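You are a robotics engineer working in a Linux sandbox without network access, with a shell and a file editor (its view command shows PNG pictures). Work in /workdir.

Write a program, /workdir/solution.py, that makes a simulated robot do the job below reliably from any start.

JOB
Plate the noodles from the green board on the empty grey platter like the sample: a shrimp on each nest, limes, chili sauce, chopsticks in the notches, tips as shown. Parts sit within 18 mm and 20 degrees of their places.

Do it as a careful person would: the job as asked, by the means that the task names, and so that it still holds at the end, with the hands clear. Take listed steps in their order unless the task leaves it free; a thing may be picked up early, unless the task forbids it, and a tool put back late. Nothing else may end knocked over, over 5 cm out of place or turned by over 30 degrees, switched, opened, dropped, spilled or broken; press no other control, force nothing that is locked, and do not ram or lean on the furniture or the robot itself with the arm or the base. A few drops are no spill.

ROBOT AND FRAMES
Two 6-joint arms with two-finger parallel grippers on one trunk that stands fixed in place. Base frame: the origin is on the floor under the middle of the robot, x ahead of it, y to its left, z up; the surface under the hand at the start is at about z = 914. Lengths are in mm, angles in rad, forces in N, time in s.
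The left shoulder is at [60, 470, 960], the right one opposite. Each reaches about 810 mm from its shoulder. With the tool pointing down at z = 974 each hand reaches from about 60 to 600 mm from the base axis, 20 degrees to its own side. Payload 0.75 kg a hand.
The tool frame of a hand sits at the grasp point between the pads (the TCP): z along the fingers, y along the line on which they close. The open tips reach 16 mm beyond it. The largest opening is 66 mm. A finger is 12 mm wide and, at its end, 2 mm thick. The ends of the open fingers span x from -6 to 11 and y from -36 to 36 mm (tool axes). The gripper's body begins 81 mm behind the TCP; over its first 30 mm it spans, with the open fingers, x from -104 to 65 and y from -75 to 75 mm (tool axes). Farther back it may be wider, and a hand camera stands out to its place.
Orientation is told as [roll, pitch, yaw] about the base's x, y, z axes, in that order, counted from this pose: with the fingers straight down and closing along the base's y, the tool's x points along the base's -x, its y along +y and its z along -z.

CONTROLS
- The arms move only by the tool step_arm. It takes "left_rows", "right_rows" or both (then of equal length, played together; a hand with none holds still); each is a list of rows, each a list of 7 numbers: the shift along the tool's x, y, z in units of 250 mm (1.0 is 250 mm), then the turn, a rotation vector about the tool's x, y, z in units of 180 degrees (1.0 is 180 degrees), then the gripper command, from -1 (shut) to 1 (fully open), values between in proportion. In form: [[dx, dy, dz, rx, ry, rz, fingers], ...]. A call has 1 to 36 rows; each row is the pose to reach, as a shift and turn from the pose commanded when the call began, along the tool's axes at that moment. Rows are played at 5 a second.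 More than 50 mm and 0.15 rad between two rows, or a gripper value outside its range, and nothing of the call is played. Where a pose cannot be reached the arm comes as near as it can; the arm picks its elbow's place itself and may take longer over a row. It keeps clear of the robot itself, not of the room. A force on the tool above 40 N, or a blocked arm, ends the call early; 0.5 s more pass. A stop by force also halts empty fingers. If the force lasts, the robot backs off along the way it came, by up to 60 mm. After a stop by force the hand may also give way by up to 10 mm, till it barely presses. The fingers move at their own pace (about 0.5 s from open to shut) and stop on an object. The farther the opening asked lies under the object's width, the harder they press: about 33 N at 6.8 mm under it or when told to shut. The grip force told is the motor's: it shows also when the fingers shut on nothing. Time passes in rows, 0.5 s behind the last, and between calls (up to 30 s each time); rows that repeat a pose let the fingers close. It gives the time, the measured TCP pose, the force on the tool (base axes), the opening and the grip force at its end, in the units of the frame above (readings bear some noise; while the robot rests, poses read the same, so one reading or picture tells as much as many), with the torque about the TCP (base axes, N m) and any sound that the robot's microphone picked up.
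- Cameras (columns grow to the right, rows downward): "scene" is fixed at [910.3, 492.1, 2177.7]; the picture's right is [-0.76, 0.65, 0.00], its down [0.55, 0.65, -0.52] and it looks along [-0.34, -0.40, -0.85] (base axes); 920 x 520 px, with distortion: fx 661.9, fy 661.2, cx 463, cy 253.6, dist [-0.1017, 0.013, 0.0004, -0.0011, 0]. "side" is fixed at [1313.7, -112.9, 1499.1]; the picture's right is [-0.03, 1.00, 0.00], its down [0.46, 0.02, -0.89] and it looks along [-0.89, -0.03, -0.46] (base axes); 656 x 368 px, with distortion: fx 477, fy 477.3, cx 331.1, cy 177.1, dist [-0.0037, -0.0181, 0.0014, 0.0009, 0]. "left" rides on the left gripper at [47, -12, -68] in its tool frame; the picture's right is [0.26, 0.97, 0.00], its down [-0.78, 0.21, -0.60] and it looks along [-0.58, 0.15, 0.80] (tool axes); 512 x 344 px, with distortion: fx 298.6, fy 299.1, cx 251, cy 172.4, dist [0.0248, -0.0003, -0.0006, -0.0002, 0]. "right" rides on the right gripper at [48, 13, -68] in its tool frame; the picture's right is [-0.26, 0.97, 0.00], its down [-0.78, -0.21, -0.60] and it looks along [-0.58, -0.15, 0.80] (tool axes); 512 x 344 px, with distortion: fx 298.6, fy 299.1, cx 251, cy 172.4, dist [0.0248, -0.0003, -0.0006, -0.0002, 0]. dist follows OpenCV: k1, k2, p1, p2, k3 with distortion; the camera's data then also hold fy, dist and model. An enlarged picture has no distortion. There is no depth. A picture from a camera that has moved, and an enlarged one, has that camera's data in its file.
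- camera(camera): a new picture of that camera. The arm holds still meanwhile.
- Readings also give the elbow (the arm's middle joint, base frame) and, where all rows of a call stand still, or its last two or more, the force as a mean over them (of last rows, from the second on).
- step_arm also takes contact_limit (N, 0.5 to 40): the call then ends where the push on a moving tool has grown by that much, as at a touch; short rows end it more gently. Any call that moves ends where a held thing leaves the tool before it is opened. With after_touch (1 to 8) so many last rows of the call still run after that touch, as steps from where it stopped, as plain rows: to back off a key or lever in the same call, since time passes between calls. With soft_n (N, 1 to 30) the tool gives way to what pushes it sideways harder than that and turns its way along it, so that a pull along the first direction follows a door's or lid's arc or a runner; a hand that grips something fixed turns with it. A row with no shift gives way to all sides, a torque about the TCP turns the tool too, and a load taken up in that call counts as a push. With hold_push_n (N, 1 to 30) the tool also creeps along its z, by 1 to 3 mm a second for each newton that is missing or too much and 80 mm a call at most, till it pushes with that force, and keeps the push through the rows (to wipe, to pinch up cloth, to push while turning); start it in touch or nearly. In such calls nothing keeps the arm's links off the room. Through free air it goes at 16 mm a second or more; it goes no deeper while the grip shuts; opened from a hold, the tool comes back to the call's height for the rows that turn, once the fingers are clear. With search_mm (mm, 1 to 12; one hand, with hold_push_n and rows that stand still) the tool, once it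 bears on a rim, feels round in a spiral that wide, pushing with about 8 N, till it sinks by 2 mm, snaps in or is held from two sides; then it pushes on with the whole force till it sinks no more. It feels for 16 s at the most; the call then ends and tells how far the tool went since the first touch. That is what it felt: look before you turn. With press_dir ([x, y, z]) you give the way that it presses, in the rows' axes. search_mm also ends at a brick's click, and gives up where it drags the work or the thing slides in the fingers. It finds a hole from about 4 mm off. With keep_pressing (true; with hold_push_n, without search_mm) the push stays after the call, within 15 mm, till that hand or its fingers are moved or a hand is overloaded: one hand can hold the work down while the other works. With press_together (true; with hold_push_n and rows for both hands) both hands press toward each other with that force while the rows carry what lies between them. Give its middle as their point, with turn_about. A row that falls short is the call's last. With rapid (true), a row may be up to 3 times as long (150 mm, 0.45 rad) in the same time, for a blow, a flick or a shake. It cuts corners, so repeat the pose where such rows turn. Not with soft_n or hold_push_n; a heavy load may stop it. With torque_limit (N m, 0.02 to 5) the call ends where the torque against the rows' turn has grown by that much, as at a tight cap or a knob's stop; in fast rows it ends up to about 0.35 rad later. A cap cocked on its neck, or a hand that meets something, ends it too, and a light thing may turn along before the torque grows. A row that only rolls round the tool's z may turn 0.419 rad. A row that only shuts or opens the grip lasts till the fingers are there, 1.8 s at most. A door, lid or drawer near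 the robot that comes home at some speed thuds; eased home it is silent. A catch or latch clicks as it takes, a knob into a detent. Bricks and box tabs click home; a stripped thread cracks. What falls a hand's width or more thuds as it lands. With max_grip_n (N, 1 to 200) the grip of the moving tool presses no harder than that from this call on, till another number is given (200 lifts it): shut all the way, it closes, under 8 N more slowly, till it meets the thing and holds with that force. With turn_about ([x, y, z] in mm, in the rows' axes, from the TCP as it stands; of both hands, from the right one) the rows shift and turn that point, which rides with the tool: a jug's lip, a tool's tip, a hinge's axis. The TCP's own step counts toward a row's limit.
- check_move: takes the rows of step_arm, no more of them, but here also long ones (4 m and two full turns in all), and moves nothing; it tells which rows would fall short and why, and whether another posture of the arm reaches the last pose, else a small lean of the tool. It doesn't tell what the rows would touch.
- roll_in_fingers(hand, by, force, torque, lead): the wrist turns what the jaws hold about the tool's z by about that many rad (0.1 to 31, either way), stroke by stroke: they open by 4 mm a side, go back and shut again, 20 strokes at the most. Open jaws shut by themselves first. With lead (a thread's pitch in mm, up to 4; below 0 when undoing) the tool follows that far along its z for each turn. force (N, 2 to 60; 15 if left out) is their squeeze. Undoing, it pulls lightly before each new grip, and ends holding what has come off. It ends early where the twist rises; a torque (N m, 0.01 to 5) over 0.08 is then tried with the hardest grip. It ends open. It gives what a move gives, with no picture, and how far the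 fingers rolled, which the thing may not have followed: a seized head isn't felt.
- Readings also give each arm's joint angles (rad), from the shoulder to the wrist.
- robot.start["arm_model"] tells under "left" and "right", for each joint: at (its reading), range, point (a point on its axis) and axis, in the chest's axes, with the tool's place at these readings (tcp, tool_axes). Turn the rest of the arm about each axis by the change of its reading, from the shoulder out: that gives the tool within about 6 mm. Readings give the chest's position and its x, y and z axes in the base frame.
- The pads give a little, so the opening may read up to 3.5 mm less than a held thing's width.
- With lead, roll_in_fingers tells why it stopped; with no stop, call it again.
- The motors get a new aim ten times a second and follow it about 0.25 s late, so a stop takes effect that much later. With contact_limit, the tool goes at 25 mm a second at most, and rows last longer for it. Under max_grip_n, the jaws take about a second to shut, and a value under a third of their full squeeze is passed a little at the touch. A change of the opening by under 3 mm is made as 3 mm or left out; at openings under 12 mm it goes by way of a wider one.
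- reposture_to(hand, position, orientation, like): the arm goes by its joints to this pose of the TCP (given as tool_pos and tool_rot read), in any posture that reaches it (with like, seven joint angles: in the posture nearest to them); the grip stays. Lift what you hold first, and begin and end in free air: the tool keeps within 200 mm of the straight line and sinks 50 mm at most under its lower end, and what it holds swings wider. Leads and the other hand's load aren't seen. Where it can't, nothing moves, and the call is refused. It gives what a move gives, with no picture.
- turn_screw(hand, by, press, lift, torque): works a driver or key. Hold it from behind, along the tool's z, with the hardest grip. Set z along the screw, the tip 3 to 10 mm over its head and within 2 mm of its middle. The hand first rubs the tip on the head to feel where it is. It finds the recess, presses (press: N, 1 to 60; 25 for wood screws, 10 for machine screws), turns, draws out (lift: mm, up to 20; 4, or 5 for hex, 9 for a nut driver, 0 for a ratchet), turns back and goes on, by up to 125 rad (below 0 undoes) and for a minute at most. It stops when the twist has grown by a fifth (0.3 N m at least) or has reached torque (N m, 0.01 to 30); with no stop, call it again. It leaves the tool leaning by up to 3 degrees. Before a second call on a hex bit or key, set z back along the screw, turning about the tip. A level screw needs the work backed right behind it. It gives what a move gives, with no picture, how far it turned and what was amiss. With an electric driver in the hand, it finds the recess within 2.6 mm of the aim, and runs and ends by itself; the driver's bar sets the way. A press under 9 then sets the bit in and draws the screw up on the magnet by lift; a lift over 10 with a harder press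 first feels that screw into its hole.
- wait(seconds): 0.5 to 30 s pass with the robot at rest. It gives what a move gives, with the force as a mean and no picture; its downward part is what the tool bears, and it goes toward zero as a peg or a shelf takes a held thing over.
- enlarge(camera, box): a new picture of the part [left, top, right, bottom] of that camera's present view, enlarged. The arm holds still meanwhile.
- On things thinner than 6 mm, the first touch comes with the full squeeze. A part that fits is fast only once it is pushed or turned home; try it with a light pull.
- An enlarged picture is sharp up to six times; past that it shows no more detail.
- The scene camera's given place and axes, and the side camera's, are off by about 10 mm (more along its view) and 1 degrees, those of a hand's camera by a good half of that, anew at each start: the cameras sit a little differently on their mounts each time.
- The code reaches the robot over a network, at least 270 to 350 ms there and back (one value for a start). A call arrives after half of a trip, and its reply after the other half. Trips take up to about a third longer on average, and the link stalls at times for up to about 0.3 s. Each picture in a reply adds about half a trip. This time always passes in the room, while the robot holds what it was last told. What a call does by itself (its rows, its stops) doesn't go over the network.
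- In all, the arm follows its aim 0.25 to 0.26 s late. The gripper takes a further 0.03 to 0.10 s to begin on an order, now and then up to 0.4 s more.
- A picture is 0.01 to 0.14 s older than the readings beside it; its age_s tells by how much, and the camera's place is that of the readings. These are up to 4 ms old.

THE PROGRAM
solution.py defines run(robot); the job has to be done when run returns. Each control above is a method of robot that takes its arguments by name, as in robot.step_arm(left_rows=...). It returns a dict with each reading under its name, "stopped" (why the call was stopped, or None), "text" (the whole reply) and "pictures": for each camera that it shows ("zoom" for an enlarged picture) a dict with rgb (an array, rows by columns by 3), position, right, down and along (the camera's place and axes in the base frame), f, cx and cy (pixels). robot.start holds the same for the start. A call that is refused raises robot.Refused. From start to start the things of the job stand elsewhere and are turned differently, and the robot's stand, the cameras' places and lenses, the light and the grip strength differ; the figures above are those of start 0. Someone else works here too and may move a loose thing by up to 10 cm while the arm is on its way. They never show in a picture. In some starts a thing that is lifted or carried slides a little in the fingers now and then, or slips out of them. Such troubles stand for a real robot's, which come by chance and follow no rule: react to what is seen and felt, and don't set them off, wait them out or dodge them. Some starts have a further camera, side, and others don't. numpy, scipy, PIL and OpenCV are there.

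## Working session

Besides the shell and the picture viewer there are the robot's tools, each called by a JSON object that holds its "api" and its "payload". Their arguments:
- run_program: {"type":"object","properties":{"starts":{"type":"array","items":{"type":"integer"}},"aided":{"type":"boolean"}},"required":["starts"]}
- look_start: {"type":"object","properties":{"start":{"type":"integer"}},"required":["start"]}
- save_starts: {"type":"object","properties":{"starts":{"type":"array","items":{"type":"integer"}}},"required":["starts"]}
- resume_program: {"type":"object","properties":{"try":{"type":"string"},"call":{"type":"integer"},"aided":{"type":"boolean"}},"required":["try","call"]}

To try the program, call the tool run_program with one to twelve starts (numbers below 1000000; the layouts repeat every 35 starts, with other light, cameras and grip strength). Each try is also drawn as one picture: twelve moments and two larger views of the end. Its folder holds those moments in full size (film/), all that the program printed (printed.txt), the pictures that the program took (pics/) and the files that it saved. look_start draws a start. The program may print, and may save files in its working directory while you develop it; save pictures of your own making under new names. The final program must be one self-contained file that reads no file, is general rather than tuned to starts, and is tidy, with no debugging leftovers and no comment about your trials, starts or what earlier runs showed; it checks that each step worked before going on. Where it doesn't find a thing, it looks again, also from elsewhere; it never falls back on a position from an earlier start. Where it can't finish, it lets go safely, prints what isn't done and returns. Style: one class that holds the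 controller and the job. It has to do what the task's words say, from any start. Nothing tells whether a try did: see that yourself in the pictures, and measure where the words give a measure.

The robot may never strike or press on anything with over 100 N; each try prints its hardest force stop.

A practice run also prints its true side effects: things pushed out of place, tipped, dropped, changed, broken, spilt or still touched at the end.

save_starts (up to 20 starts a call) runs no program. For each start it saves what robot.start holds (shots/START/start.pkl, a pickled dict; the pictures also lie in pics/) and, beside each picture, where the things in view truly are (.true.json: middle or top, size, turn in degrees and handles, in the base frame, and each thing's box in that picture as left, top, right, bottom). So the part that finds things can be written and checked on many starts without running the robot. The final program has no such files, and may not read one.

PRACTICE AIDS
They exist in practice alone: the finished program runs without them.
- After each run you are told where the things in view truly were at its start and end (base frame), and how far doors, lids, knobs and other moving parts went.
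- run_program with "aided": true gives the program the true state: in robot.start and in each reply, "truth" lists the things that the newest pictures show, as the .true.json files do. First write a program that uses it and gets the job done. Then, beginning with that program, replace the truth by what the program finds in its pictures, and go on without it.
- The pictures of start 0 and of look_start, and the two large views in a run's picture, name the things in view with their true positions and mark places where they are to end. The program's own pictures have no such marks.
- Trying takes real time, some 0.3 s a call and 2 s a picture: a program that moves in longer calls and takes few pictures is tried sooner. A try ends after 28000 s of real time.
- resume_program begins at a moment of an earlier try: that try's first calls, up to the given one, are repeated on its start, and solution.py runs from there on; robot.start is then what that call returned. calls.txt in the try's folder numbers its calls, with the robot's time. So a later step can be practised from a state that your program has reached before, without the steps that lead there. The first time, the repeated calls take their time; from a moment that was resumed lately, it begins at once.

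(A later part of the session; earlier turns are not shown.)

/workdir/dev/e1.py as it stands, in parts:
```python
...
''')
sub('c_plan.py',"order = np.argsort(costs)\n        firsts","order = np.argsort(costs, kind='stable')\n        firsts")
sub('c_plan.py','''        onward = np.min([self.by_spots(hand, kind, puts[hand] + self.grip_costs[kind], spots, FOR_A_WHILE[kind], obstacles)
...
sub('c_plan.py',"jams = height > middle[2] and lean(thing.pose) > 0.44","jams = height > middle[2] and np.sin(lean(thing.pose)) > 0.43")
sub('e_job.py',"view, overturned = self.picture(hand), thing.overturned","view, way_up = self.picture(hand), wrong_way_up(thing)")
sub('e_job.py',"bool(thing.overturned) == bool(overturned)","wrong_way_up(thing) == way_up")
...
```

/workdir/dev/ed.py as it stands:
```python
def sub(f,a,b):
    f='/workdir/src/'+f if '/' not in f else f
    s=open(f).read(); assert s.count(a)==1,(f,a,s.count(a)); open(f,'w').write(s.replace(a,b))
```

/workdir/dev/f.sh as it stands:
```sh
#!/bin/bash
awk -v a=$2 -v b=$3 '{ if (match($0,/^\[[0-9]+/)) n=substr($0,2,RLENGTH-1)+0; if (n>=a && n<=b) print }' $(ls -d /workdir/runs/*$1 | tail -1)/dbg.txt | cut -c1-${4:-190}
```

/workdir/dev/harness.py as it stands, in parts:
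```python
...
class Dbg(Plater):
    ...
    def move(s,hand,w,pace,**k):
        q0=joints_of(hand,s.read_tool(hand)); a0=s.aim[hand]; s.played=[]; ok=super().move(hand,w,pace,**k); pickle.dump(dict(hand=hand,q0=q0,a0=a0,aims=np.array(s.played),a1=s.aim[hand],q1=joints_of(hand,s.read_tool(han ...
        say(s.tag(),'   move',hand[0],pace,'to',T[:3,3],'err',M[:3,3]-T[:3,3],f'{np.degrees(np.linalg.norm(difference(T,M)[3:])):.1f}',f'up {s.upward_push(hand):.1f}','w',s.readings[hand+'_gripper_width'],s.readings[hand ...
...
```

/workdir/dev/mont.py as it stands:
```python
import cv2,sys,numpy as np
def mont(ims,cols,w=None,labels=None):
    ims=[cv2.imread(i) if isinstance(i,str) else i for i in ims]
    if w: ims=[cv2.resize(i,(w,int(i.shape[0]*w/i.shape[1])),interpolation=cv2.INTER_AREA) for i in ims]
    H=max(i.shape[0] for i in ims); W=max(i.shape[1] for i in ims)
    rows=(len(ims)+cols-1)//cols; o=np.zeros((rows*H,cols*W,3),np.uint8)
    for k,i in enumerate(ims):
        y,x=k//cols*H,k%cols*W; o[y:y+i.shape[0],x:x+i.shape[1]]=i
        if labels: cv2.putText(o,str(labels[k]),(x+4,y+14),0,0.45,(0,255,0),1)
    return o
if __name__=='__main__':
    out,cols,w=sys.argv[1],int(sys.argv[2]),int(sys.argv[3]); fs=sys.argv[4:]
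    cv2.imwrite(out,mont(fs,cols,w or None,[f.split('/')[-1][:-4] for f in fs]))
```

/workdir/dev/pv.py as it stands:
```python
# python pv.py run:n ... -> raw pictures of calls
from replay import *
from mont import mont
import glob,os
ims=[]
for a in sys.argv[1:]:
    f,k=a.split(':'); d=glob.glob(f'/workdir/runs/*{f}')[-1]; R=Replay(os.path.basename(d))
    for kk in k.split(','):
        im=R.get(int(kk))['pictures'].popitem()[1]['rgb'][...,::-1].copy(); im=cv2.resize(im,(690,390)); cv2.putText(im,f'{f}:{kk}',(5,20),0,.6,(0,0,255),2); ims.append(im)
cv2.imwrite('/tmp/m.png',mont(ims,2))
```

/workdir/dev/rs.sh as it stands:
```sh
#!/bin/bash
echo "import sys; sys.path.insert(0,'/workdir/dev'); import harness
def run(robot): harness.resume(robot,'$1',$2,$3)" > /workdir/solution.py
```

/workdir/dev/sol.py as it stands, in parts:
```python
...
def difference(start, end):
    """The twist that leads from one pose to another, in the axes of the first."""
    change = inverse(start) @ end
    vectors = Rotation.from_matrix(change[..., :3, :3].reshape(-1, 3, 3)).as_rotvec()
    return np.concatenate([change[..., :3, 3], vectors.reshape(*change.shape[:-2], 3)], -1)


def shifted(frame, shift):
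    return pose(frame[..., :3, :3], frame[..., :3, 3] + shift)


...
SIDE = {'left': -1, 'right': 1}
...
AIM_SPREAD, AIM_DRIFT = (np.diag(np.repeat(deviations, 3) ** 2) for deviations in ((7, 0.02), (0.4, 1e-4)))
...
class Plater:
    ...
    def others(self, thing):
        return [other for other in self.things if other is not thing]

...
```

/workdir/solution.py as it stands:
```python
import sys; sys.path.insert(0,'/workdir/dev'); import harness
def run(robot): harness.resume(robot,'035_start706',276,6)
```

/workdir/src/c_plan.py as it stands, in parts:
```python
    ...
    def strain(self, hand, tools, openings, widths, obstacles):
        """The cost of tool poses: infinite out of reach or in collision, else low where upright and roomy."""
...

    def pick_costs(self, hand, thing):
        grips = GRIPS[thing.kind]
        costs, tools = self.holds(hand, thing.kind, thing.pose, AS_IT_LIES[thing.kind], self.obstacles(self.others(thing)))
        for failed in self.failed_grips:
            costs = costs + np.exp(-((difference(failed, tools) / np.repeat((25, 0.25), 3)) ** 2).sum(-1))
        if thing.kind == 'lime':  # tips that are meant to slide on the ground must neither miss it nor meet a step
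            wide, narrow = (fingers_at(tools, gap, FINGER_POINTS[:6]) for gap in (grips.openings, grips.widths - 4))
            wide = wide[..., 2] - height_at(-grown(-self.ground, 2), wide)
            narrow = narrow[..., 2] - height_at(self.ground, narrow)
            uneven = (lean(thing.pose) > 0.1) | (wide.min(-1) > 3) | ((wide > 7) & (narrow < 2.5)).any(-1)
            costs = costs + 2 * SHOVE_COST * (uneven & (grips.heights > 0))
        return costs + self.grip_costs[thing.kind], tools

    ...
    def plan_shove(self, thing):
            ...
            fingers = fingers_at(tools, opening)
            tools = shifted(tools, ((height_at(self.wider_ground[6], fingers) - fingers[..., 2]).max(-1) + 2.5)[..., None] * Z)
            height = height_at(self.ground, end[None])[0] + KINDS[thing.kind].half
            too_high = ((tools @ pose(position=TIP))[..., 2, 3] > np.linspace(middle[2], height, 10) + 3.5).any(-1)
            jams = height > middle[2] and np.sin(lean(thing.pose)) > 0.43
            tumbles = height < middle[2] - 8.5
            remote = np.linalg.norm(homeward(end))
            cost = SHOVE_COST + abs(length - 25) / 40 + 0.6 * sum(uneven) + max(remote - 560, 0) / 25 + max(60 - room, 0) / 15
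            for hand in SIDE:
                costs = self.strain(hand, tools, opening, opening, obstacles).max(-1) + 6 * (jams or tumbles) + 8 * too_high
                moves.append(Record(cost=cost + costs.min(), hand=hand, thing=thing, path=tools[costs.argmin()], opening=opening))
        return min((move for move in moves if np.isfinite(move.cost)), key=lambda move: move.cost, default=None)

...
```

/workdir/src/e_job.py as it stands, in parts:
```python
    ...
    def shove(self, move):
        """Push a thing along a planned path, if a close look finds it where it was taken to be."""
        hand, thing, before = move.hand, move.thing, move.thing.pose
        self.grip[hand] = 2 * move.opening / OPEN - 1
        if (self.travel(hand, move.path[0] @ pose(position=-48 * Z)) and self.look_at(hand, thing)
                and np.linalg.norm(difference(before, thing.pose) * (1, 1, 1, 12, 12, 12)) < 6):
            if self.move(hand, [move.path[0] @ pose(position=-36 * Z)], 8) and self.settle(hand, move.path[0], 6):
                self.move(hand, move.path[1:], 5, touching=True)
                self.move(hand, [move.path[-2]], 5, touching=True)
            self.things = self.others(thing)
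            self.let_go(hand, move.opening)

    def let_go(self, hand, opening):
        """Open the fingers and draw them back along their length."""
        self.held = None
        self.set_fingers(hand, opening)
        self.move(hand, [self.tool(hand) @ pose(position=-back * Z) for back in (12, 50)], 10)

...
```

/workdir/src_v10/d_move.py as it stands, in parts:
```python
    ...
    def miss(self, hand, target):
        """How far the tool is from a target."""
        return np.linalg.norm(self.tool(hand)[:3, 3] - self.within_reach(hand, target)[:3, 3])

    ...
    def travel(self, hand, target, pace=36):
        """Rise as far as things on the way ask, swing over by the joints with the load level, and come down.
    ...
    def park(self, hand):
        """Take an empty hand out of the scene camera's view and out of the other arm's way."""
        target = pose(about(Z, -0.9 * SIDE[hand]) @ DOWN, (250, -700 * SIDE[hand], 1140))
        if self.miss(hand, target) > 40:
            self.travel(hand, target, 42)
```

```bash
cd /workdir/dev; ./f.sh 042_start706 279 296 170; ./f.sh 042_start706 386 402 170
```

```text
[279 766s]    move l 36 to [621.9 220.4 965.8] err [-2.3 -4.1  0.8] 0.5 up 1.0 w 51.9 0.2   
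[280 766s]   see left b8 
        upd shrimp [664.5 197.8 922.6] by 0.0/0 m0.75 e0.38 err [ 1.1 -0.5  2.6] yaw 2 tilt 172/172
[280 766s]   grip w41.0 tilt 48 at [653.5 201.6 934. ]
[281 769s]    move l 8 to [629.6 213.6 958.1] err [-1.6  0.6 -1.1] 0.5 up 0.2 w 51.9 0.0   
[282 772s]    move l 6 to [653.5 201.6 934. ] err [-0.1  0.1 -0.8] 0.2 up -0.2 w 51.9 0.1   
[283 774s]    fingers 0.0 -> 39.7 5.0 
[284 776s]    move l 3 to [654.4 201.6 942.7] err [-1.2  0.9 -3.5] 0.8 up -2.6 w 39.7 4.8   
[285 777s]    fingers 0.0 -> 39.7 4.7 
[286 783s]    move l 24 to [409.  -83.3 964.6] err [144.2 131.1   2.1] 90.7 up -0.1 w 11.5 0.1 stopped in row 20 (left hand): the held thing left the tool; the comma  
[287 784s]    fingers 0.0 -> 0.0 0.1 
[288 786s]    fingers 0.0 -> 0.0 0.1 
[289 787s]    fingers 50.7 -> 51.0 0.1 
[290 790s]    move l 10 to [539.3  89.7 990.3] err [ 1.9 -0.  12.2] 1.7 up -1.5 w 51.0 0.0   
[292 800s]    move l 42 to [ 250.  700. 1140.] err [1.8 2.1 1.1] 0.4 up -1.1 w 51.0 0.1   
[293 800s]   see scene p10 b10 
[294 800s]   see scene p9 b10 
[295 800s]   see scene p10 b10 
        NEW shrimp [595.3  29.5 931.1] m0.68 e0.55 err [-1.8 -1.6 -2.9] yaw -22 tilt 55/68
[296 800s]   see scene p9 b10 
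[296 800s] PLACES xxx-xx missing [] real 110s
[296 800s] MOVE shrimp left shove cost 23.6 [595.3  29.6 931.1] lean 56 -> [554.3 -21.4 951. ] err [-1.8 -1.5 -2.9] yaw -22 tilt 56/68
[386 1182s]   see scene p9 b10 
[386 1182s] PLACES xxx-xx missing [] real 654s
[386 1182s] MOVE shrimp right shove cost 22.6 [592.6  20.7 927. ] lean 28 -> [561.7  37.5 946.3] err [ 0.1 -0.8  0. ] yaw 15 tilt 28/25
[388 1218s]    move r 36 to [559.1 -10.4 983.1] err [-0.3  1.6 -0.4] 0.5 up -0.1 w 52.7 0.1   
[389 1218s]   see right p10 b9 
        upd shrimp [592.6  20.7 927. ] by 0.0/0 m0.50 e0.39 err [ 0.2 -0.8  0. ] yaw 15 tilt 28/25
[390 1221s]    move r 8 to [565.4  -4.1 975.1] err [0.1 0.4 0.1] 0.1 up -0.7 w 52.7 0.1   
[391 1224s]    move r 6 to [584.3  14.9 951. ] err [-0.2 -1.7 -1.1] 0.2 up -0.6 w 52.7 0.1   
[392 1225s]    move r 6 to [584.3  14.9 951. ] err [ 0.6 -0.8 -0.5] 0.1 up -0.9 w 52.7 0.0   
[393 1227s]    move r 5 to [561.7  37.5 946.3] err [-0.   0.   0.8] 0.4 up 1.5 w 52.7 0.0   
[394 1228s]    move r 5 to [564.2  35.  948.2] err [ 0.7 -0.4 -1.5] 0.4 up -0.1 w 52.7 0.0   
[395 1230s]    fingers 51.1 -> 52.7 0.1 
[396 1232s]    move r 10 to [538.4   8.6 981.2] err [ 1.  -0.1 -0.7] 0.4 up 0.2 w 52.7 0.0   
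[398 1241s]    move r 42 to [ 250. -700. 1140.] err [ 1.  -0.6  1.3] 0.3 up -0.9 w 52.7 0.0   
[399 1241s]   see scene p10 b10 
[400 1241s]   see scene p9 b10 
[401 1241s]   see scene p10 b10 
        NEW shrimp [591.8  21.2 926.4] m0.83 e0.52 err [-0.5 -0.2 -0.6] yaw 8 tilt 29/25
[402 1241s]   see scene p9 b10 
[402 1241s] PLACES xxx-xx missing [] real 732s
[402 1241s] MOVE shrimp right shove cost 22.6 [591.8  21.3 926.4] lean 29 -> [561.5  37.5 946.3] err [-0.5 -0.1 -0.6] yaw 8 tilt 29/25
```

```bash
cd /workdir/runs/042_start706; ls | head -80 | tr '\n' ' '; ls pics | wc -l; ls pics | sed -n '1,60p' | grep png | tr '\n' ' '
```

```text
calls.txt dbg.txt film film.png log.pkl moves.pkl pics printed.txt solution.py 158
319_zoom.png 320_zoom.png 321_zoom.png 323_left.png 337_zoom.png 338_zoom.png 339_zoom.png 340_zoom.png 344_left.png 352_zoom.png 353_zoom.png 357_left.png 366_zoom.png 367_zoom.png 370_left.png 372_zoom.png 373_zoom.png 375_left.png 377_zoom.png 378_zoom.png 379_zoom.png 381_zoom.png 382_zoom.png 383_zoom.png 386_left.png 388_zoom.png 389_zoom.png 391_zoom.png 392_zoom.png 395_left.png 
```

```bash
cd /workdir/dev; python pv.py 042_start706:295,384,389,467 2>&1 | tail -3
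```

```text
    r=dict(s.L[n][2]); r['pictures']={c:dict(p,rgb=cv2.imdecode(p['rgb'],1)) for c,p in r['pictures'].items()}
           ~~~^^^
IndexError: list index out of range
```

```bash
cd /workdir/dev; python pv.py 042_start706:19,108,113,191 2>&1 | tail -3
```

```text
(no output)
```

View /tmp/m.png

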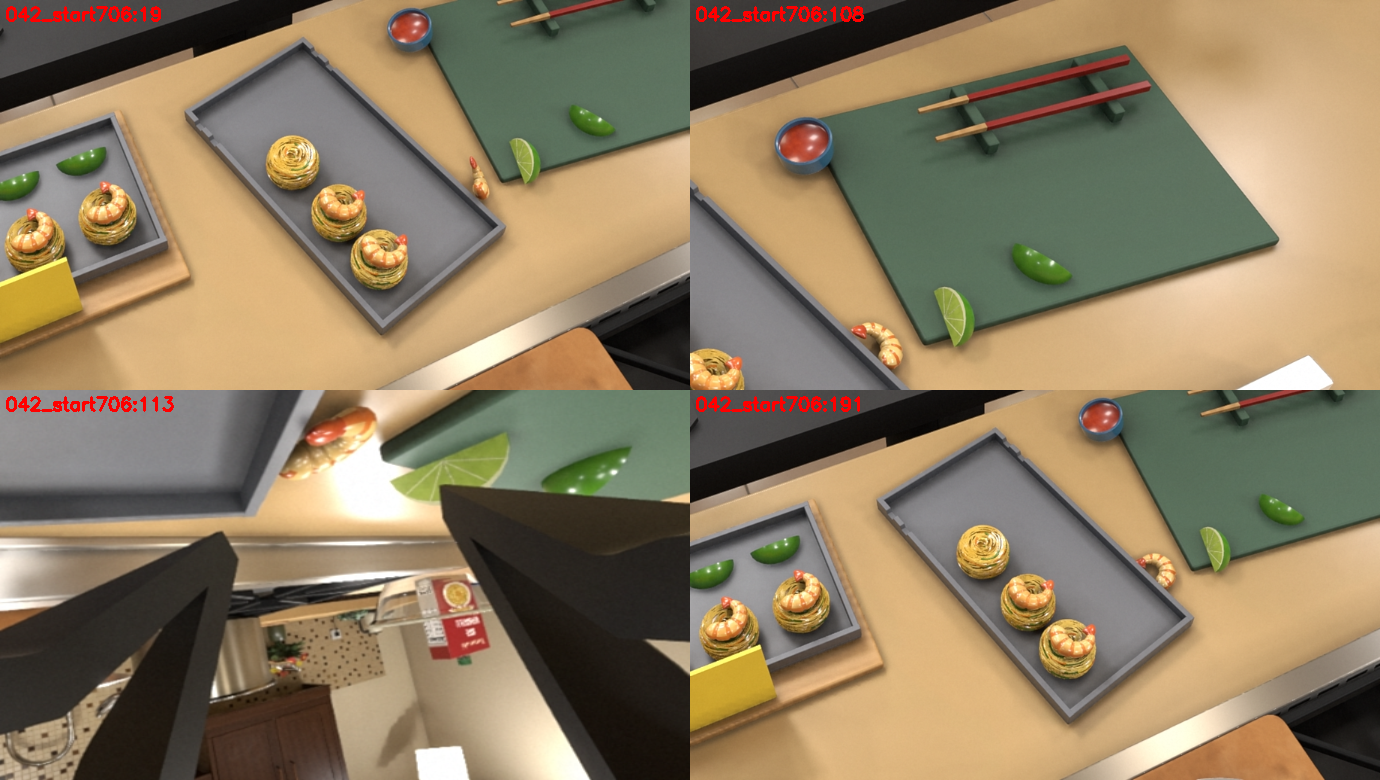

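```bash
cd /workdir/dev; export OMP_NUM_THREADS=1; python - <<'E'
from ed import sub
sub('c_plan.py','''    def pick_costs(self, hand, thing):''','''    def tried_before(self, tools):
        """A cost for tool poses that are like those that have failed."""
        return sum(np.exp(-((difference(failed, tools) / np.repeat((25, 0.25), 3)) ** 2).sum(-1)) for failed in self.failed_grips)

    def pick_costs(self, hand, thing):''')
sub('c_plan.py','''        for failed in self.failed_grips:
            costs = costs + np.exp(-((difference(failed, tools) / np.repeat((25, 0.25), 3)) ** 2).sum(-1))
''','''        costs = costs + self.tried_before(tools)
''')
sub('c_plan.py','''            for hand in SIDE:
                costs = self.strain(hand, tools, opening, opening, obstacles).max(-1) + 6 * (jams or tumbles) + 8 * too_high
                moves.append(Record(cost=cost + costs.min(), hand=hand, thing=thing, path=tools[costs.argmin()], opening=opening))
''','''            risks = 6 * (jams or tumbles) + 8 * too_high + 4 * self.tried_before(tools[:, 0])
            for hand in SIDE:
                costs = cost + risks + self.strain(hand, tools, opening, opening, obstacles).max(-1)
                moves.append(Record(cost=costs.min(), hand=hand, thing=thing, path=tools[costs.argmin()], opening=opening))
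''')
sub('e_job.py','''            self.things = self.others(thing)
            self.let_go(hand, move.opening)
''','''            self.things = self.others(thing)
            self.failed_grips.append(move.path[0])  # this counts only if the thing is still there
            self.let_go(hand, move.opening)
''')
E
./mk.sh; ./rs.sh 035_start706 292 6
```

```text
(no output)
```

{"api": "resume_program", "payload": {"try": "035_start706", "call": 292, "aided": true}}

```text
start 706: the program ran to its end; ended at 1588 s after 217 calls; force stops 0; side effects: none; picture: runs/043_start706/film.png
truly, at the start (base frame, mm): oblong platter middle [521.0, -97.0, 923.0], turned -166.0 degrees; noodle nest middle [590.0, 333.0, 939.0], turned -97.0 degrees; noodle nest middle [579.0, 246.0, 939.0], turned -97.0 degrees; noodle nest middle [360.0, 281.0, 935.0], turned -92.0 degrees; jumbo shrimp middle [631.0, 408.0, 926.0], turned 172.0 degrees; jumbo shrimp middle [504.0, 273.0, 931.0], turned -27.0 degrees; jumbo shrimp middle [495.0, 199.0, 931.0], turned 43.0 degrees; lime wedge middle [595.0, 92.0, 934.0], turned -15.0 degrees; lime wedge middle [582.0, 179.0, 934.0], turned -152.0 degrees; chili sauce dish middle [390.0, 71.0, 932.0], turned 9.0 degrees; red chopstick middle [449.0, 280.0, 942.0], turned 173.0 degrees; red chopstick middle [413.0, 284.0, 942.0], turned 173.0 degrees; garnish board middle [499.0, 238.0, 926.0], turned -97.0 degrees; sample dish middle [451.0, -451.0, 966.0], turned -90.0 degrees
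truly, at the end (base frame, mm): oblong platter middle [521.0, -97.0, 923.0], turned -166.0 degrees; noodle nest middle [572.0, -123.0, 935.0], turned -143.0 degrees; noodle nest middle [634.0, -110.0, 935.0], turned -154.0 degrees; noodle nest middle [499.0, -140.0, 935.0], turned -68.0 degrees; jumbo shrimp middle [501.0, -141.0, 957.0], turned -146.0 degrees; jumbo shrimp middle [572.0, -121.0, 957.0], turned -150.0 degrees; jumbo shrimp middle [635.0, -107.0, 957.0], turned -143.0 degrees; lime wedge middle [595.0, 92.0, 934.0], turned -15.0 degrees; lime wedge middle [582.0, 179.0, 934.0], turned -152.0 degrees; chili sauce dish middle [389.0, 64.0, 931.0], turned 12.0 degrees; red chopstick middle [449.0, 280.0, 942.0], turned 173.0 degrees; red chopstick middle [413.0, 284.0, 942.0], turned 173.0 degrees; sample dish middle [451.0, -451.0, 966.0], turned -90.0 degrees
empty: []
```

```bash
cd /workdir/dev; ./f.sh 043_start706 248 600 200 | grep -v '   move.*[0-9] *$\|  see\|fingers\|  grip\|PLACES' | head -40; ./rs.sh 035_start714 248 6
```

```text
        LOST shrimp [509.1  -1.4 930. ] m-0.64 err [93.  88.9  4. ] yaw -156 tilt 43/172
        NEW shrimp [418.9 -91.2 928.6] m0.94 e0.98 err [ 2.3 -0.3  2.6] yaw -0 tilt 172/172
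[294 790s] MOVE shrimp left flip cost 17.3 [418.9 -91.  928.6] lean 172 -> [420.  -90.  927.6] err [ 2.3 -0.3  2.6] yaw -0 tilt 172/172
[297 818s] PICK FAILED
[302 831s] MOVE shrimp left flip cost 18.3 [418.9 -91.  928.6] lean 172 -> [420.  -90.  927.6] err [ 2.3 -0.3  2.6] yaw -2 tilt 172/172
[305 852s] PICK FAILED
[310 863s] MOVE shrimp left flip cost 18.5 [418.8 -91.  928.6] lean 172 -> [450.  -90.  927.6] err [ 2.3 -0.3  2.6] yaw -2 tilt 172/172
[313 886s] PICK FAILED
[318 898s] MOVE shrimp left flip cost 18.7 [418.8 -91.  928.6] lean 172 -> [420.  -90.  927.6] err [ 2.3 -0.3  2.6] yaw -2 tilt 172/172
[321 919s] PICK FAILED
[326 930s] MOVE shrimp left flip cost 19.5 [418.8 -91.  928.6] lean 172 -> [450.  -90.  927.6] err [ 2.3 -0.3  2.6] yaw -2 tilt 172/172
[329 951s] PICK FAILED
[334 962s] MOVE shrimp left flip cost 19.7 [418.8 -91.  928.6] lean 172 -> [420.  -90.  927.6] err [ 2.3 -0.3  2.6] yaw -2 tilt 172/172
[337 983s] PICK FAILED
[342 994s] MOVE shrimp left flip cost 20.0 [418.8 -91.  928.6] lean 172 -> [450.  -90.  927.6] err [ 2.3 -0.3  2.6] yaw -2 tilt 172/172
[345 1015s] PICK FAILED
[350 1026s] MOVE shrimp left flip cost 20.0 [418.8 -91.  928.6] lean 172 -> [420.  -90.  927.6] err [ 2.3 -0.3  2.6] yaw -2 tilt 172/172
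[353 1047s] PICK FAILED
[358 1058s] MOVE shrimp left flip cost 20.3 [418.8 -91.  928.6] lean 172 -> [420.  -90.  927.6] err [ 2.3 -0.3  2.6] yaw -2 tilt 172/172
[361 1078s] PICK FAILED
[366 1089s] MOVE shrimp left flip cost 20.8 [418.8 -91.  928.6] lean 172 -> [450.  -90.  927.6] err [ 2.3 -0.3  2.6] yaw -2 tilt 172/172
[369 1109s] PICK FAILED
[374 1120s] MOVE shrimp left flip cost 21.0 [418.8 -91.  928.6] lean 172 -> [450.  -90.  927.6] err [ 2.3 -0.3  2.6] yaw -2 tilt 172/172
[377 1140s] PICK FAILED
[382 1152s] MOVE shrimp left flip cost 21.0 [418.8 -91.  928.6] lean 172 -> [420.  -90.  927.6] err [ 2.3 -0.3  2.6] yaw -2 tilt 172/172
[386 1173s] PICK FAILED
[391 1184s] MOVE shrimp left flip cost 21.6 [418.8 -91.  928.6] lean 172 -> [420.  -90.  927.6] err [ 2.3 -0.3  2.6] yaw -2 tilt 172/172
[394 1204s] PICK FAILED
[399 1215s] MOVE shrimp left flip cost 22.0 [418.8 -91.  928.6] lean 172 -> [450.  -90.  927.6] err [ 2.3 -0.3  2.6] yaw -2 tilt 172/172
[402 1236s] PICK FAILED
[407 1247s] MOVE shrimp left flip cost 22.0 [418.8 -91.  928.6] lean 172 -> [420.  -90.  927.6] err [ 2.3 -0.3  2.6] yaw -2 tilt 172/172
[411 1269s] PICK FAILED
[415 1278s] MOVE shrimp left flip cost 22.1 [418.8 -91.  928.6] lean 172 -> [450.  -90.  927.6] err [ 2.3 -0.3  2.6] yaw -2 tilt 172/172
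[418 1298s] PICK FAILED
[423 1309s] MOVE shrimp left flip cost 22.5 [418.8 -91.  928.6] lean 172 -> [420.  -90.  927.6] err [ 2.3 -0.3  2.6] yaw -2 tilt 172/172
[426 1327s] PICK FAILED
[430 1337s] MOVE shrimp left flip cost 23.0 [418.8 -91.  928.6] lean 172 -> [450.  -90.  927.6] err [ 2.3 -0.3  2.6] yaw -2 tilt 172/172
[433 1357s] PICK FAILED
[438 1368s] MOVE shrimp left flip cost 23.1 [418.8 -91.  928.6] lean 172 -> [450.  -90.  927.6] err [ 2.3 -0.3  2.6] yaw -2 tilt 172/172
[441 1388s] PICK FAILED
```

{"api": "resume_program", "payload": {"try": "035_start714", "call": 248, "aided": true}}

```text
start 714: the program ran to its end; ended at 981 s after 95 calls; force stops 0; side effects: none; picture: runs/044_start714/film.png
truly, at the start (base frame, mm): oblong platter middle [513.0, -92.0, 923.0], turned -165.0 degrees; noodle nest middle [521.0, 464.0, 939.0], turned -57.0 degrees; noodle nest middle [571.0, 378.0, 937.0], turned -3.0 degrees; noodle nest middle [568.0, 276.0, 939.0], turned 180.0 degrees; jumbo shrimp middle [430.0, 436.0, 931.0], turned -83.0 degrees; jumbo shrimp middle [463.0, 274.0, 931.0], turned 80.0 degrees; jumbo shrimp middle [463.0, 194.0, 931.0], turned 81.0 degrees; lime wedge middle [529.0, 170.0, 934.0], turned -57.0 degrees; lime wedge middle [317.0, 211.0, 931.0], turned 3.0 degrees; chili sauce dish middle [373.0, 132.0, 931.0], turned -147.0 degrees; red chopstick middle [385.0, 355.0, 942.0], turned -173.0 degrees; red chopstick middle [349.0, 351.0, 942.0], turned -173.0 degrees; garnish board middle [444.0, 327.0, 926.0], turned -83.0 degrees
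truly, at the end (base frame, mm): oblong platter middle [513.0, -92.0, 923.0], turned -165.0 degrees; noodle nest middle [626.0, -101.0, 935.0], turned -117.0 degrees; noodle nest middle [492.0, -134.0, 935.0], turned -99.0 degrees; noodle nest middle [563.0, -115.0, 935.0], turned 143.0 degrees; jumbo shrimp middle [626.0, -99.0, 957.0], turned -143.0 degrees; jumbo shrimp middle [491.0, -136.0, 957.0], turned -145.0 degrees; jumbo shrimp middle [561.0, -118.0, 957.0], turned -146.0 degrees; lime wedge middle [529.0, 170.0, 934.0], turned -57.0 degrees; lime wedge middle [317.0, 211.0, 931.0], turned 3.0 degrees; chili sauce dish middle [373.0, 132.0, 931.0], turned -147.0 degrees; red chopstick middle [385.0, 355.0, 942.0], turned -173.0 degrees; red chopstick middle [349.0, 351.0, 942.0], turned -173.0 degrees; sample dish middle [461.0, -482.0, 966.0], turned -92.0 degrees
empty: []
```

```bash
cd /workdir/dev; ./f.sh 044_start714 288 600 200 | grep -v '   move.*[0-9] *$\|  see\|fingers\|  grip\|PLACES' | head -40
```

```text
[291 823s] MOVE shrimp right flip cost 16.3 [323.8 -14.9 922.6] lean 172 -> [360.    0.  921.6] err [ 3.5 -0.9  2.6] yaw 0 tilt 172/172
        upd shrimp [324.1 -15.  922.6] by 0.0/0 m0.91 e0.43 err [ 3.5 -0.9  2.6] yaw 0 tilt 172/172
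[297 850s]    move r 3 to [333.2 -20.8 942. ] err [ 0.1  0.1 -0.6] 0.3 up -1.3 w 31.1 0.1 stopped in row 4 (right hand): the held thing left the tool; the comma  
[300 856s] PICK FAILED
        upd shrimp [310.1 -30.8 922.6] by 21.0/0 m0.97 e0.39 err [ 4.6 -0.6  2.6] yaw 0 tilt 172/172
[303 862s] MOVE shrimp right flip cost 14.4 [310.2 -30.8 922.6] lean 172 -> [360.    0.  921.6] err [ 4.6 -0.6  2.6] yaw 0 tilt 172/172
        upd shrimp [310.1 -30.8 922.6] by 0.0/0 m0.89 e0.45 err [ 4.6 -0.7  2.6] yaw 0 tilt 172/172
[314 901s]   held shrimp shift(tool) [0.8 0.  2.3] turn [ 0.1 -0.2  0.1] m0.72 e0.57 err [ 2.  -2.6  1.3] yaw -2 tilt 76/76
        upd shrimp [362.    1.  921.6] by 0.0/0 m0.49 e0.33 err [-5.5  7.9  0.6] yaw 25 tilt 0/0
        upd shrimp [369.2  -8.8 921.6] by 12.2/23 m1.00 e0.61 err [ 1.7 -1.9  0.6] yaw 2 tilt 0/0
[323 919s] MOVE shrimp right final cost 0.6 [369.3  -8.8 921.6] lean 0 -> [ 497.  -133.1  957.6] err [ 1.7 -1.9  0.6] yaw 2 tilt 0/0
        upd shrimp [367.3  -9.1 921.6] by 1.9/0 m0.88 e0.64 err [-0.2 -2.1  0.6] yaw 2 tilt 0/0
[334 955s]   held shrimp shift(tool) [0.3 0.1 0. ] turn [0.  0.9 0.1] m0.59 e0.66 err [ 1.3 -0.9 -0.8] yaw 1 tilt 1/0
        upd shrimp [ 496.3 -135.4  957.6] by 2.3/0 m0.86 e0.75 err [ 1.2 -2.7  0.6] yaw 1 tilt 0/0
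END []
```

```bash
cd /workdir/dev; ./f.sh 043_start706 294 312 190; ./f.sh 043_start706 438 500 190 | grep -v '  see\|PLACES' | head -60
```

```text
[294 790s]   see scene p9 b10 
[294 790s] PLACES xxx-xx missing [] real 17s
[294 790s] MOVE shrimp left flip cost 17.3 [418.9 -91.  928.6] lean 172 -> [420.  -90.  927.6] err [ 2.3 -0.3  2.6] yaw -0 tilt 172/172
[294 790s]   grip w44.0 tilt 48 at [415.9 -84.  938.5]
[295 814s]    move l 36 to [406.2 -49.7 970.6] err [-57.9 -35.8  -9.2] 5.9 up -0.1 w 56.1 0.0   
[296 816s]    move l 36 to [406.2 -49.7 970.6] err [-52.1 -34.   -8.4] 5.4 up -1.3 w 56.1 0.0   
[297 818s]    move l 36 to [406.2 -49.7 970.6] err [-53.  -33.1  -8.7] 5.3 up -2.2 w 56.1 0.1   
[297 818s] PICK FAILED
[298 826s]    move l 42 to [ 250.  700. 1140.] err [ 17.  -23.4  -6.4] 5.4 up 0.3 w 56.1 0.0   
[299 828s]    move l 42 to [ 250.  700. 1140.] err [ 16.2 -22.7  -7.4] 5.4 up -0.5 w 56.1 0.0   
[300 831s]    move l 42 to [ 250.  700. 1140.] err [ 16.3 -22.   -7.7] 5.3 up -0.6 w 56.1 0.0   
[301 831s]   see scene p10 b10 
[302 831s]   see scene p9 b10 
[302 831s] PLACES xxx-xx missing [] real 52s
[302 831s] MOVE shrimp left flip cost 18.3 [418.9 -91.  928.6] lean 172 -> [420.  -90.  927.6] err [ 2.3 -0.3  2.6] yaw -2 tilt 172/172
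[302 831s]   grip w44.0 tilt 48 at [416.1 -83.9 938.5]
[303 847s]    move l 36 to [407.  -49.4 970.6] err [-60.1 -30.8  -9. ] 5.6 up -0.5 w 56.1 0.0   
[304 849s]    move l 36 to [407.  -49.4 970.6] err [-52.8 -29.2 -10.4] 5.2 up 0.1 w 56.1 0.0   
[305 852s]    move l 36 to [407.  -49.4 970.6] err [-53.1 -28.4  -6.6] 5.4 up -2.7 w 56.1 0.1   
[305 852s] PICK FAILED
[306 859s]    move l 42 to [ 250.  700. 1140.] err [ 16.7 -18.8  -5. ] 5.2 up 0.8 w 56.1 0.1   
[307 861s]    move l 42 to [ 250.  700. 1140.] err [ 15.1 -17.8  -5.8] 5.1 up -0.2 w 56.1 0.1   
[308 863s]    move l 42 to [ 250.  700. 1140.] err [ 13.3 -15.9  -5. ] 5.1 up -1.6 w 56.1 0.0   
[309 863s]   see scene p10 b10 
[310 863s]   see scene p9 b10 
[310 863s] PLACES xxx-xx missing [] real 87s
[310 863s] MOVE shrimp left flip cost 18.5 [418.8 -91.  928.6] lean 172 -> [450.  -90.  927.6] err [ 2.3 -0.3  2.6] yaw -2 tilt 172/172
[310 863s]   grip w43.0 tilt 48 at [421.  -82.9 938.5]
[311 881s]    move l 36 to [430.  -48.4 970.6] err [-58.  -28.4  -7.6] 5.5 up -0.1 w 56.1 0.1   
[312 884s]    move l 36 to [430.  -48.4 970.6] err [-50.9 -25.3  -6.8] 4.8 up -1.2 w 56.1 0.1   
[438 1368s] MOVE shrimp left flip cost 23.1 [418.8 -91.  928.6] lean 172 -> [450.  -90.  927.6] err [ 2.3 -0.3  2.6] yaw -2 tilt 172/172
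[438 1368s]   grip w43.0 tilt 48 at [421.  -82.9 938.5]
[439 1385s]    move l 36 to [430.  -48.4 970.6] err [-14.5  -6.3   1. ] 1.6 up -0.4 w 55.0 0.0   
[440 1387s]    move l 36 to [430.  -48.4 970.6] err [-8.7 -4.3  2.5] 1.2 up -1.2 w 55.0 0.2   
[441 1388s]    move l 36 to [430.  -48.4 970.6] err [-8.4 -4.   3. ] 1.3 up 1.2 w 55.0 0.1   
[441 1388s] PICK FAILED
[442 1396s]    move l 42 to [ 250.  700. 1140.] err [ 8.   0.4 -0.1] 1.1 up -0.5 w 55.0 0.0   
[443 1398s]    move l 42 to [ 250.  700. 1140.] err [ 6.1  0.1 -0.4] 1.0 up -0.0 w 55.0 0.0   
[445 1398s] MOVE shrimp left flip cost 23.3 [418.8 -91.  928.6] lean 172 -> [420.  -90.  927.6] err [ 2.3 -0.3  2.6] yaw -2 tilt 172/172
[445 1398s]   grip w41.0 tilt 48 at [411.8 -81.8 938.5]
[447 1415s]    move l 36 to [394.2 -50.7 970.6] err [-10.6  -4.9   2. ] 1.4 up 1.5 w 54.2 0.1   
[448 1417s]    move l 36 to [394.2 -50.7 970.6] err [-9.5 -4.1  1.3] 1.0 up 0.1 w 54.2 0.1   
[449 1419s]    move l 36 to [394.2 -50.7 970.6] err [-8.5 -3.9  1.3] 0.9 up -0.3 w 54.2 0.1   
[449 1419s] PICK FAILED
[450 1427s]    move l 42 to [ 250.  700. 1140.] err [ 4.4 -0.9  0.4] 0.8 up -0.0 w 54.2 0.0   
[452 1427s] MOVE shrimp left flip cost 23.6 [418.8 -91.  928.6] lean 172 -> [420.  -90.  927.6] err [ 2.3 -0.3  2.6] yaw -2 tilt 172/172
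[452 1427s]   grip w44.0 tilt 48 at [417.9 -87.1 938.5]
[453 1444s]    move l 36 to [417.  -51.4 970.6] err [-13.3  -3.9   0.6] 1.4 up 0.4 w 57.1 0.0   
[454 1446s]    move l 36 to [417.  -51.4 970.6] err [-8.5 -2.5  1.2] 1.1 up 0.1 w 57.1 0.1   
[455 1448s]    move l 36 to [417.  -51.4 970.6] err [-6.5 -2.3  0.7] 1.0 up 0.2 w 57.1 0.2   
        upd shrimp [419.7 -91.3 928.6] by 0.0/0 m0.46 e0.43 err [ 2.3 -0.2  2.6] yaw -2 tilt 172/172
[456 1448s]   grip w44.0 tilt 48 at [418.7 -87.3 938.5]
[457 1452s]    move l 8 to [418.  -60.5 962.6] err [-4.1 -1.4  1.2] 0.8 up -0.5 w 57.1 0.0   
[458 1454s]    move l 6 to [418.7 -87.3 938.5] err [-5.7 -3.7  1.6] 0.9 up -0.9 w 57.1 0.1   
[459 1456s]    move l 6 to [418.7 -87.3 938.5] err [-4.  -2.9  0.1] 0.8 up 1.2 w 57.1 0.0   
[460 1457s]    move l 6 to [418.7 -87.3 938.5] err [-4.4 -1.9  0. ] 0.8 up -0.7 w 57.1 0.1   
[461 1458s]    move l 6 to [418.7 -87.3 938.5] err [-3.8 -2.2  1.2] 1.0 up -0.3 w 57.1 0.1   
[462 1459s]    move l 6 to [418.7 -87.3 938.5] err [-3.9 -1.9  1.3] 0.8 up -0.5 w 57.1 0.0   
[463 1460s]    fingers 56.0 -> 57.1 0.1 
[464 1462s]    move l 10 to [414.3 -51.9 973.6] err [-3.2 -1.8  1.4] 0.7 up -0.1 w 57.1 0.1   
[464 1462s] PICK FAILED
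[465 1470s]    move l 42 to [ 250.  700. 1140.] err [6.5 0.8 0.1] 0.9 up -0.8 w 57.1 0.0   
[467 1470s] MOVE shrimp left flip cost 24.0 [419.4 -91.2 928.6] lean 172 -> [450.  -90.  927.6] err [ 2.3 -0.2  2.6] yaw -2 tilt 172/172
[467 1470s]   grip w43.0 tilt 40 at [422.  -79.9 936.9]
[468 1486s]    move l 36 to [427.2 -49.4 973.6] err [-4.7 -2.6  2. ] 0.8 up 0.7 w 56.1 0.1   
        upd shrimp [416.7 -90.4 928.6] by 2.6/0 m0.66 e0.74 err [-0.2  0.3  2.6] yaw -2 tilt 172/172
[469 1486s]   grip w43.0 tilt 40 at [419.3 -79.1 936.9]
[470 1488s]    move l 8 to [423.2 -56.2 964.5] err [-2.3 -1.   2.9] 0.6 up 2.0 w 56.1 0.0   
[471 1490s]    move l 6 to [419.3 -79.1 936.9] err [-2.2  0.7  0.6] 0.6 up -0.3 w 56.1 0.0   
[472 1491s]    move l 6 to [419.3 -79.1 936.9] err [-0.5 -1.   1.2] 0.6 up -1.4 w 56.1 0.1   
[473 1492s]    move l 6 to [419.3 -79.1 936.9] err [-1.   0.   1.8] 0.5 up -2.9 w 56.1 0.0   
[474 1495s]    fingers 0.0 -> 41.2 3.1 
[475 1496s]    move l 3 to [418.  -78.8 947.8] err [-1.1  0.5 -0. ] 0.3 up -2.0 w 41.2 3.0   
[476 1497s]    fingers 0.0 -> 41.2 3.0 
[477 1506s]    move l 24 to [439.4 -84.9 966.3] err [-4.1 -2.6  1.9] 0.9 up 1.6 w 41.2 2.3   
[478 1506s]   held shrimp shift(tool) [-0. -0.  0.] turn [ 4.5 -0.1  0. ] m0.55 e0.51 err [-0.5  1.7  0.8] yaw -5 tilt 81/80
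[480 1509s]    move l 6 to [438.2 -86.2 957.6] err [-4.5 -1.7 -1.1] 0.9 up 0.4 w 41.2 3.5   
[481 1510s]    move l 6 to [438.2 -86.2 957.6] err [-2.8 -1.1 -1. ] 0.6 up 1.1 w 41.2 3.4   
[482 1511s]    move l 6 to [438.2 -86.2 957.6] err [-2.1 -1.8 -1.9] 0.7 up -0.5 w 41.2 3.0   
[483 1512s]    move l 6 to [438.2 -86.2 957.6] err [-2.  -1.8 -1.7] 0.7 up 0.7 w 41.2 2.8   
[484 1513s]    move l 3 to [438.2 -86.2 950.6] err [-1.2 -1.2 -0.1] 0.2 up 2.4 w 41.2 2.9   
[485 1515s]    fingers 52.2 -> 52.1 0.1 
[486 1517s]    move l 10 to [399.6 -68.3 974.9] err [-2.6 -2.9 -2.2] 0.4 up -0.7 w 52.1 0.2   
        upd shrimp [448.3 -91.4 927.6] by 0.0/0 m0.48 e0.63 err [ 5.4 -8.8  0.6] yaw 15 tilt 0/0
[489 1529s]    move l 42 to [ 250.  700. 1140.] err [ 5.1 -1.  -1.3] 0.5 up 0.5 w 52.1 0.0   
        upd shrimp [442.1 -83.1 927.6] by 10.4/14 m0.79 e0.90 err [-0.7 -0.4  0.6] yaw 1 tilt 0/0
[491 1529s] MOVE shrimp right final cost 0.6 [442.1 -82.9 927.6] lean 0 -> [ 501.3 -136.3  957.6] err [-0.7 -0.3  0.6] yaw 1 tilt 0/0
[491 1529s]   grip w44.0 tilt 0 at [440.5 -77.4 938. ]
[492 1544s]    move r 36 to [440.5 -77.4 986. ] err [ 0.8  0.5 -1.2] 0.3 up -1.0 w 56.7 0.0   
        upd shrimp [441.8 -83.7 927.6] by 0.0/0 m0.48 e0.73 err [-0.7 -0.2  0.6] yaw 1 tilt 0/0
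```

```bash
cd /workdir/dev; ./f.sh 035_start706 276 295 200; sed -n '284,294p' ../runs/035_start706/calls.txt | tr '\n' ';'; echo; sed -n '284,294p' ../runs/043_start706/calls.txt | tr '\n' ';'
```

```text
[276 734s]   see scene p9 b10 
[276 734s] PLACES xxx-xx----- missing [] real 958s
[276 734s] MOVE shrimp left relay cost 6.6 [662.4 197.7 921.6] lean 0 -> [420.  -90.  927.6] err [-0.2 -1.1  1.6] yaw 165 tilt 0/172
[276 734s]   grip w43.0 tilt 32 at [657.4 200.9 933.7]
[277 759s]    move l 36 to [636.1 214.9 974.4] err [-3.4 -4.3 -0.7] 0.5 up -1.1 w 54.8 0.1   
[278 759s]   see left b10 
        upd shrimp [662.8 197.6 921.6] by 0.0/0 m0.62 e0.32 err [-0.1 -1.   1.6] yaw 165 tilt 0/172
[278 759s]   grip w43.0 tilt 32 at [657.8 200.8 933.7]
[279 761s]    move l 8 to [641.9 211.3 964.2] err [-0.   2.5 -0.6] 0.3 up -1.2 w 54.8 0.0   
[280 764s]    move l 6 to [657.8 200.8 933.7] err [0.  0.  1.9] 0.3 up -0.0 w 54.8 0.0   
[281 765s]    move l 6 to [657.8 200.8 933.7] err [0.  0.  1.1] 0.3 up -0.2 w 54.6 0.0   
[282 767s]    fingers 0.0 -> 41.2 3.4 
[283 769s]    move l 3 to [661.3 203.1 943.9] err [ 0.1 -0.2 -0.8] 0.1 up -2.1 w 41.2 3.5   
[284 770s]    fingers 0.0 -> 41.2 3.6 
[285 776s]    move l 24 to [418.  -86.2 954.9] err [55.6 39.2  9.4] 5.4 up 1.8 w 17.2 0.0 stopped in row 18 (left hand): the held thing left the tool; the comma  
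[286 777s]    fingers 0.0 -> 0.2 0.0 
[287 779s]    fingers 0.0 -> 0.2 0.0 
[288 780s]    fingers 52.2 -> 52.3 0.1 
[289 782s]    move l 10 to [ 459.8  -24.4 1002.4] err [-0.5  0.7 13. ] 1.5 up 0.2 w 52.3 0.1   
[290 790s]    move l 42 to [ 250.  700. 1140.] err [-0.7 -0.4 -0.6] 0.3 up 0.3 w 52.3 0.0   
[291 790s]   see scene p9 b10 
        NEW shrimp [509.1  -1.5 930. ] m0.81 e0.61 err [ 7.  -2.1 -0. ] yaw -130 tilt 43/141
[292 790s]   see scene p9 b10 
[292 790s] PLACES xxx-xx----- missing [] real 1016s
[292 790s] MOVE shrimp left shove cost 19.5 [509.1  -1.3 930. ] lean 43 -> [471.1 -55.  948. ] err [ 7. -2. -0.] yaw -130 tilt 43/141
[294 808s]    move l 36 to [482.5  15.7 992.9] err [-1.1 -1.1  0.8] 0.2 up -1.4 w 52.3 0.0   
[295 808s]   see left p9 b10 
        LOST shrimp [509.2  -1.1 930. ] m0.51 err [ 7.1 -2.2 -0. ] yaw -130 tilt 43/141
284 770.3 s step_arm;285 776.1 s step_arm;286 777.4 s step_arm;287 778.6 s step_arm;288 780.3 s step_arm;289 782.5 s step_arm;290 789.9 s step_arm;291 790.3 s enlarge;292 794.4 s enlarge;293 807.0 s step_arm;294 808.3 s step_arm;
284 770.3 s step_arm;285 776.0 s step_arm;286 777.2 s step_arm;287 778.5 s step_arm;288 780.2 s step_arm;289 782.2 s step_arm;290 789.7 s step_arm;291 790.1 s enlarge;292 794.1 s enlarge;293 794.9 s enlarge;294 802.2 s enlarge;
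```

```bash
cd /workdir/dev; export OMP_NUM_THREADS=1; python - <<'E'
from ed import sub
sub('d_move.py','''        if self.miss(hand, target) > 40:
            self.travel(hand, target, 42)
''','''        if self.miss(hand, target) > 40 and not self.travel(hand, target, 42):
            self.aim_spread[hand] = AIM_SPREAD  # nothing is in the way here: the commanded pose has to be learnt anew
            self.move(hand, [shifted(target, 30 * Z), target], 20)
''')
E
./mk.sh; ./rs.sh 035_start706 292 6
```

```text
(no output)
```

{"api": "resume_program", "payload": {"try": "035_start706", "call": 292, "aided": true}}

```text
start 706: the program ran to its end; ended at 959 s after 52 calls; force stops 0; side effects: none; picture: runs/045_start706/film.png
truly, at the start (base frame, mm): oblong platter middle [521.0, -97.0, 923.0], turned -166.0 degrees; noodle nest middle [590.0, 333.0, 939.0], turned -97.0 degrees; noodle nest middle [579.0, 246.0, 939.0], turned -97.0 degrees; noodle nest middle [360.0, 281.0, 935.0], turned -92.0 degrees; jumbo shrimp middle [631.0, 408.0, 926.0], turned 172.0 degrees; jumbo shrimp middle [504.0, 273.0, 931.0], turned -27.0 degrees; jumbo shrimp middle [495.0, 199.0, 931.0], turned 43.0 degrees; lime wedge middle [595.0, 92.0, 934.0], turned -15.0 degrees; lime wedge middle [582.0, 179.0, 934.0], turned -152.0 degrees; chili sauce dish middle [390.0, 71.0, 932.0], turned 9.0 degrees; red chopstick middle [449.0, 280.0, 942.0], turned 173.0 degrees; red chopstick middle [413.0, 284.0, 942.0], turned 173.0 degrees; garnish board middle [499.0, 238.0, 926.0], turned -97.0 degrees; sample dish middle [451.0, -451.0, 966.0], turned -90.0 degrees
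truly, at the end (base frame, mm): oblong platter middle [521.0, -97.0, 923.0], turned -166.0 degrees; noodle nest middle [572.0, -123.0, 935.0], turned -143.0 degrees; noodle nest middle [634.0, -110.0, 935.0], turned -154.0 degrees; noodle nest middle [499.0, -140.0, 935.0], turned -68.0 degrees; jumbo shrimp middle [502.0, -139.0, 957.0], turned -146.0 degrees; jumbo shrimp middle [572.0, -121.0, 957.0], turned -150.0 degrees; jumbo shrimp middle [635.0, -107.0, 957.0], turned -143.0 degrees; lime wedge middle [595.0, 92.0, 934.0], turned -15.0 degrees; lime wedge middle [582.0, 179.0, 934.0], turned -152.0 degrees; chili sauce dish middle [389.0, 64.0, 931.0], turned 12.0 degrees; red chopstick middle [449.0, 280.0, 942.0], turned 173.0 degrees; red chopstick middle [413.0, 284.0, 942.0], turned 173.0 degrees; sample dish middle [451.0, -451.0, 966.0], turned -90.0 degrees
empty: []
```

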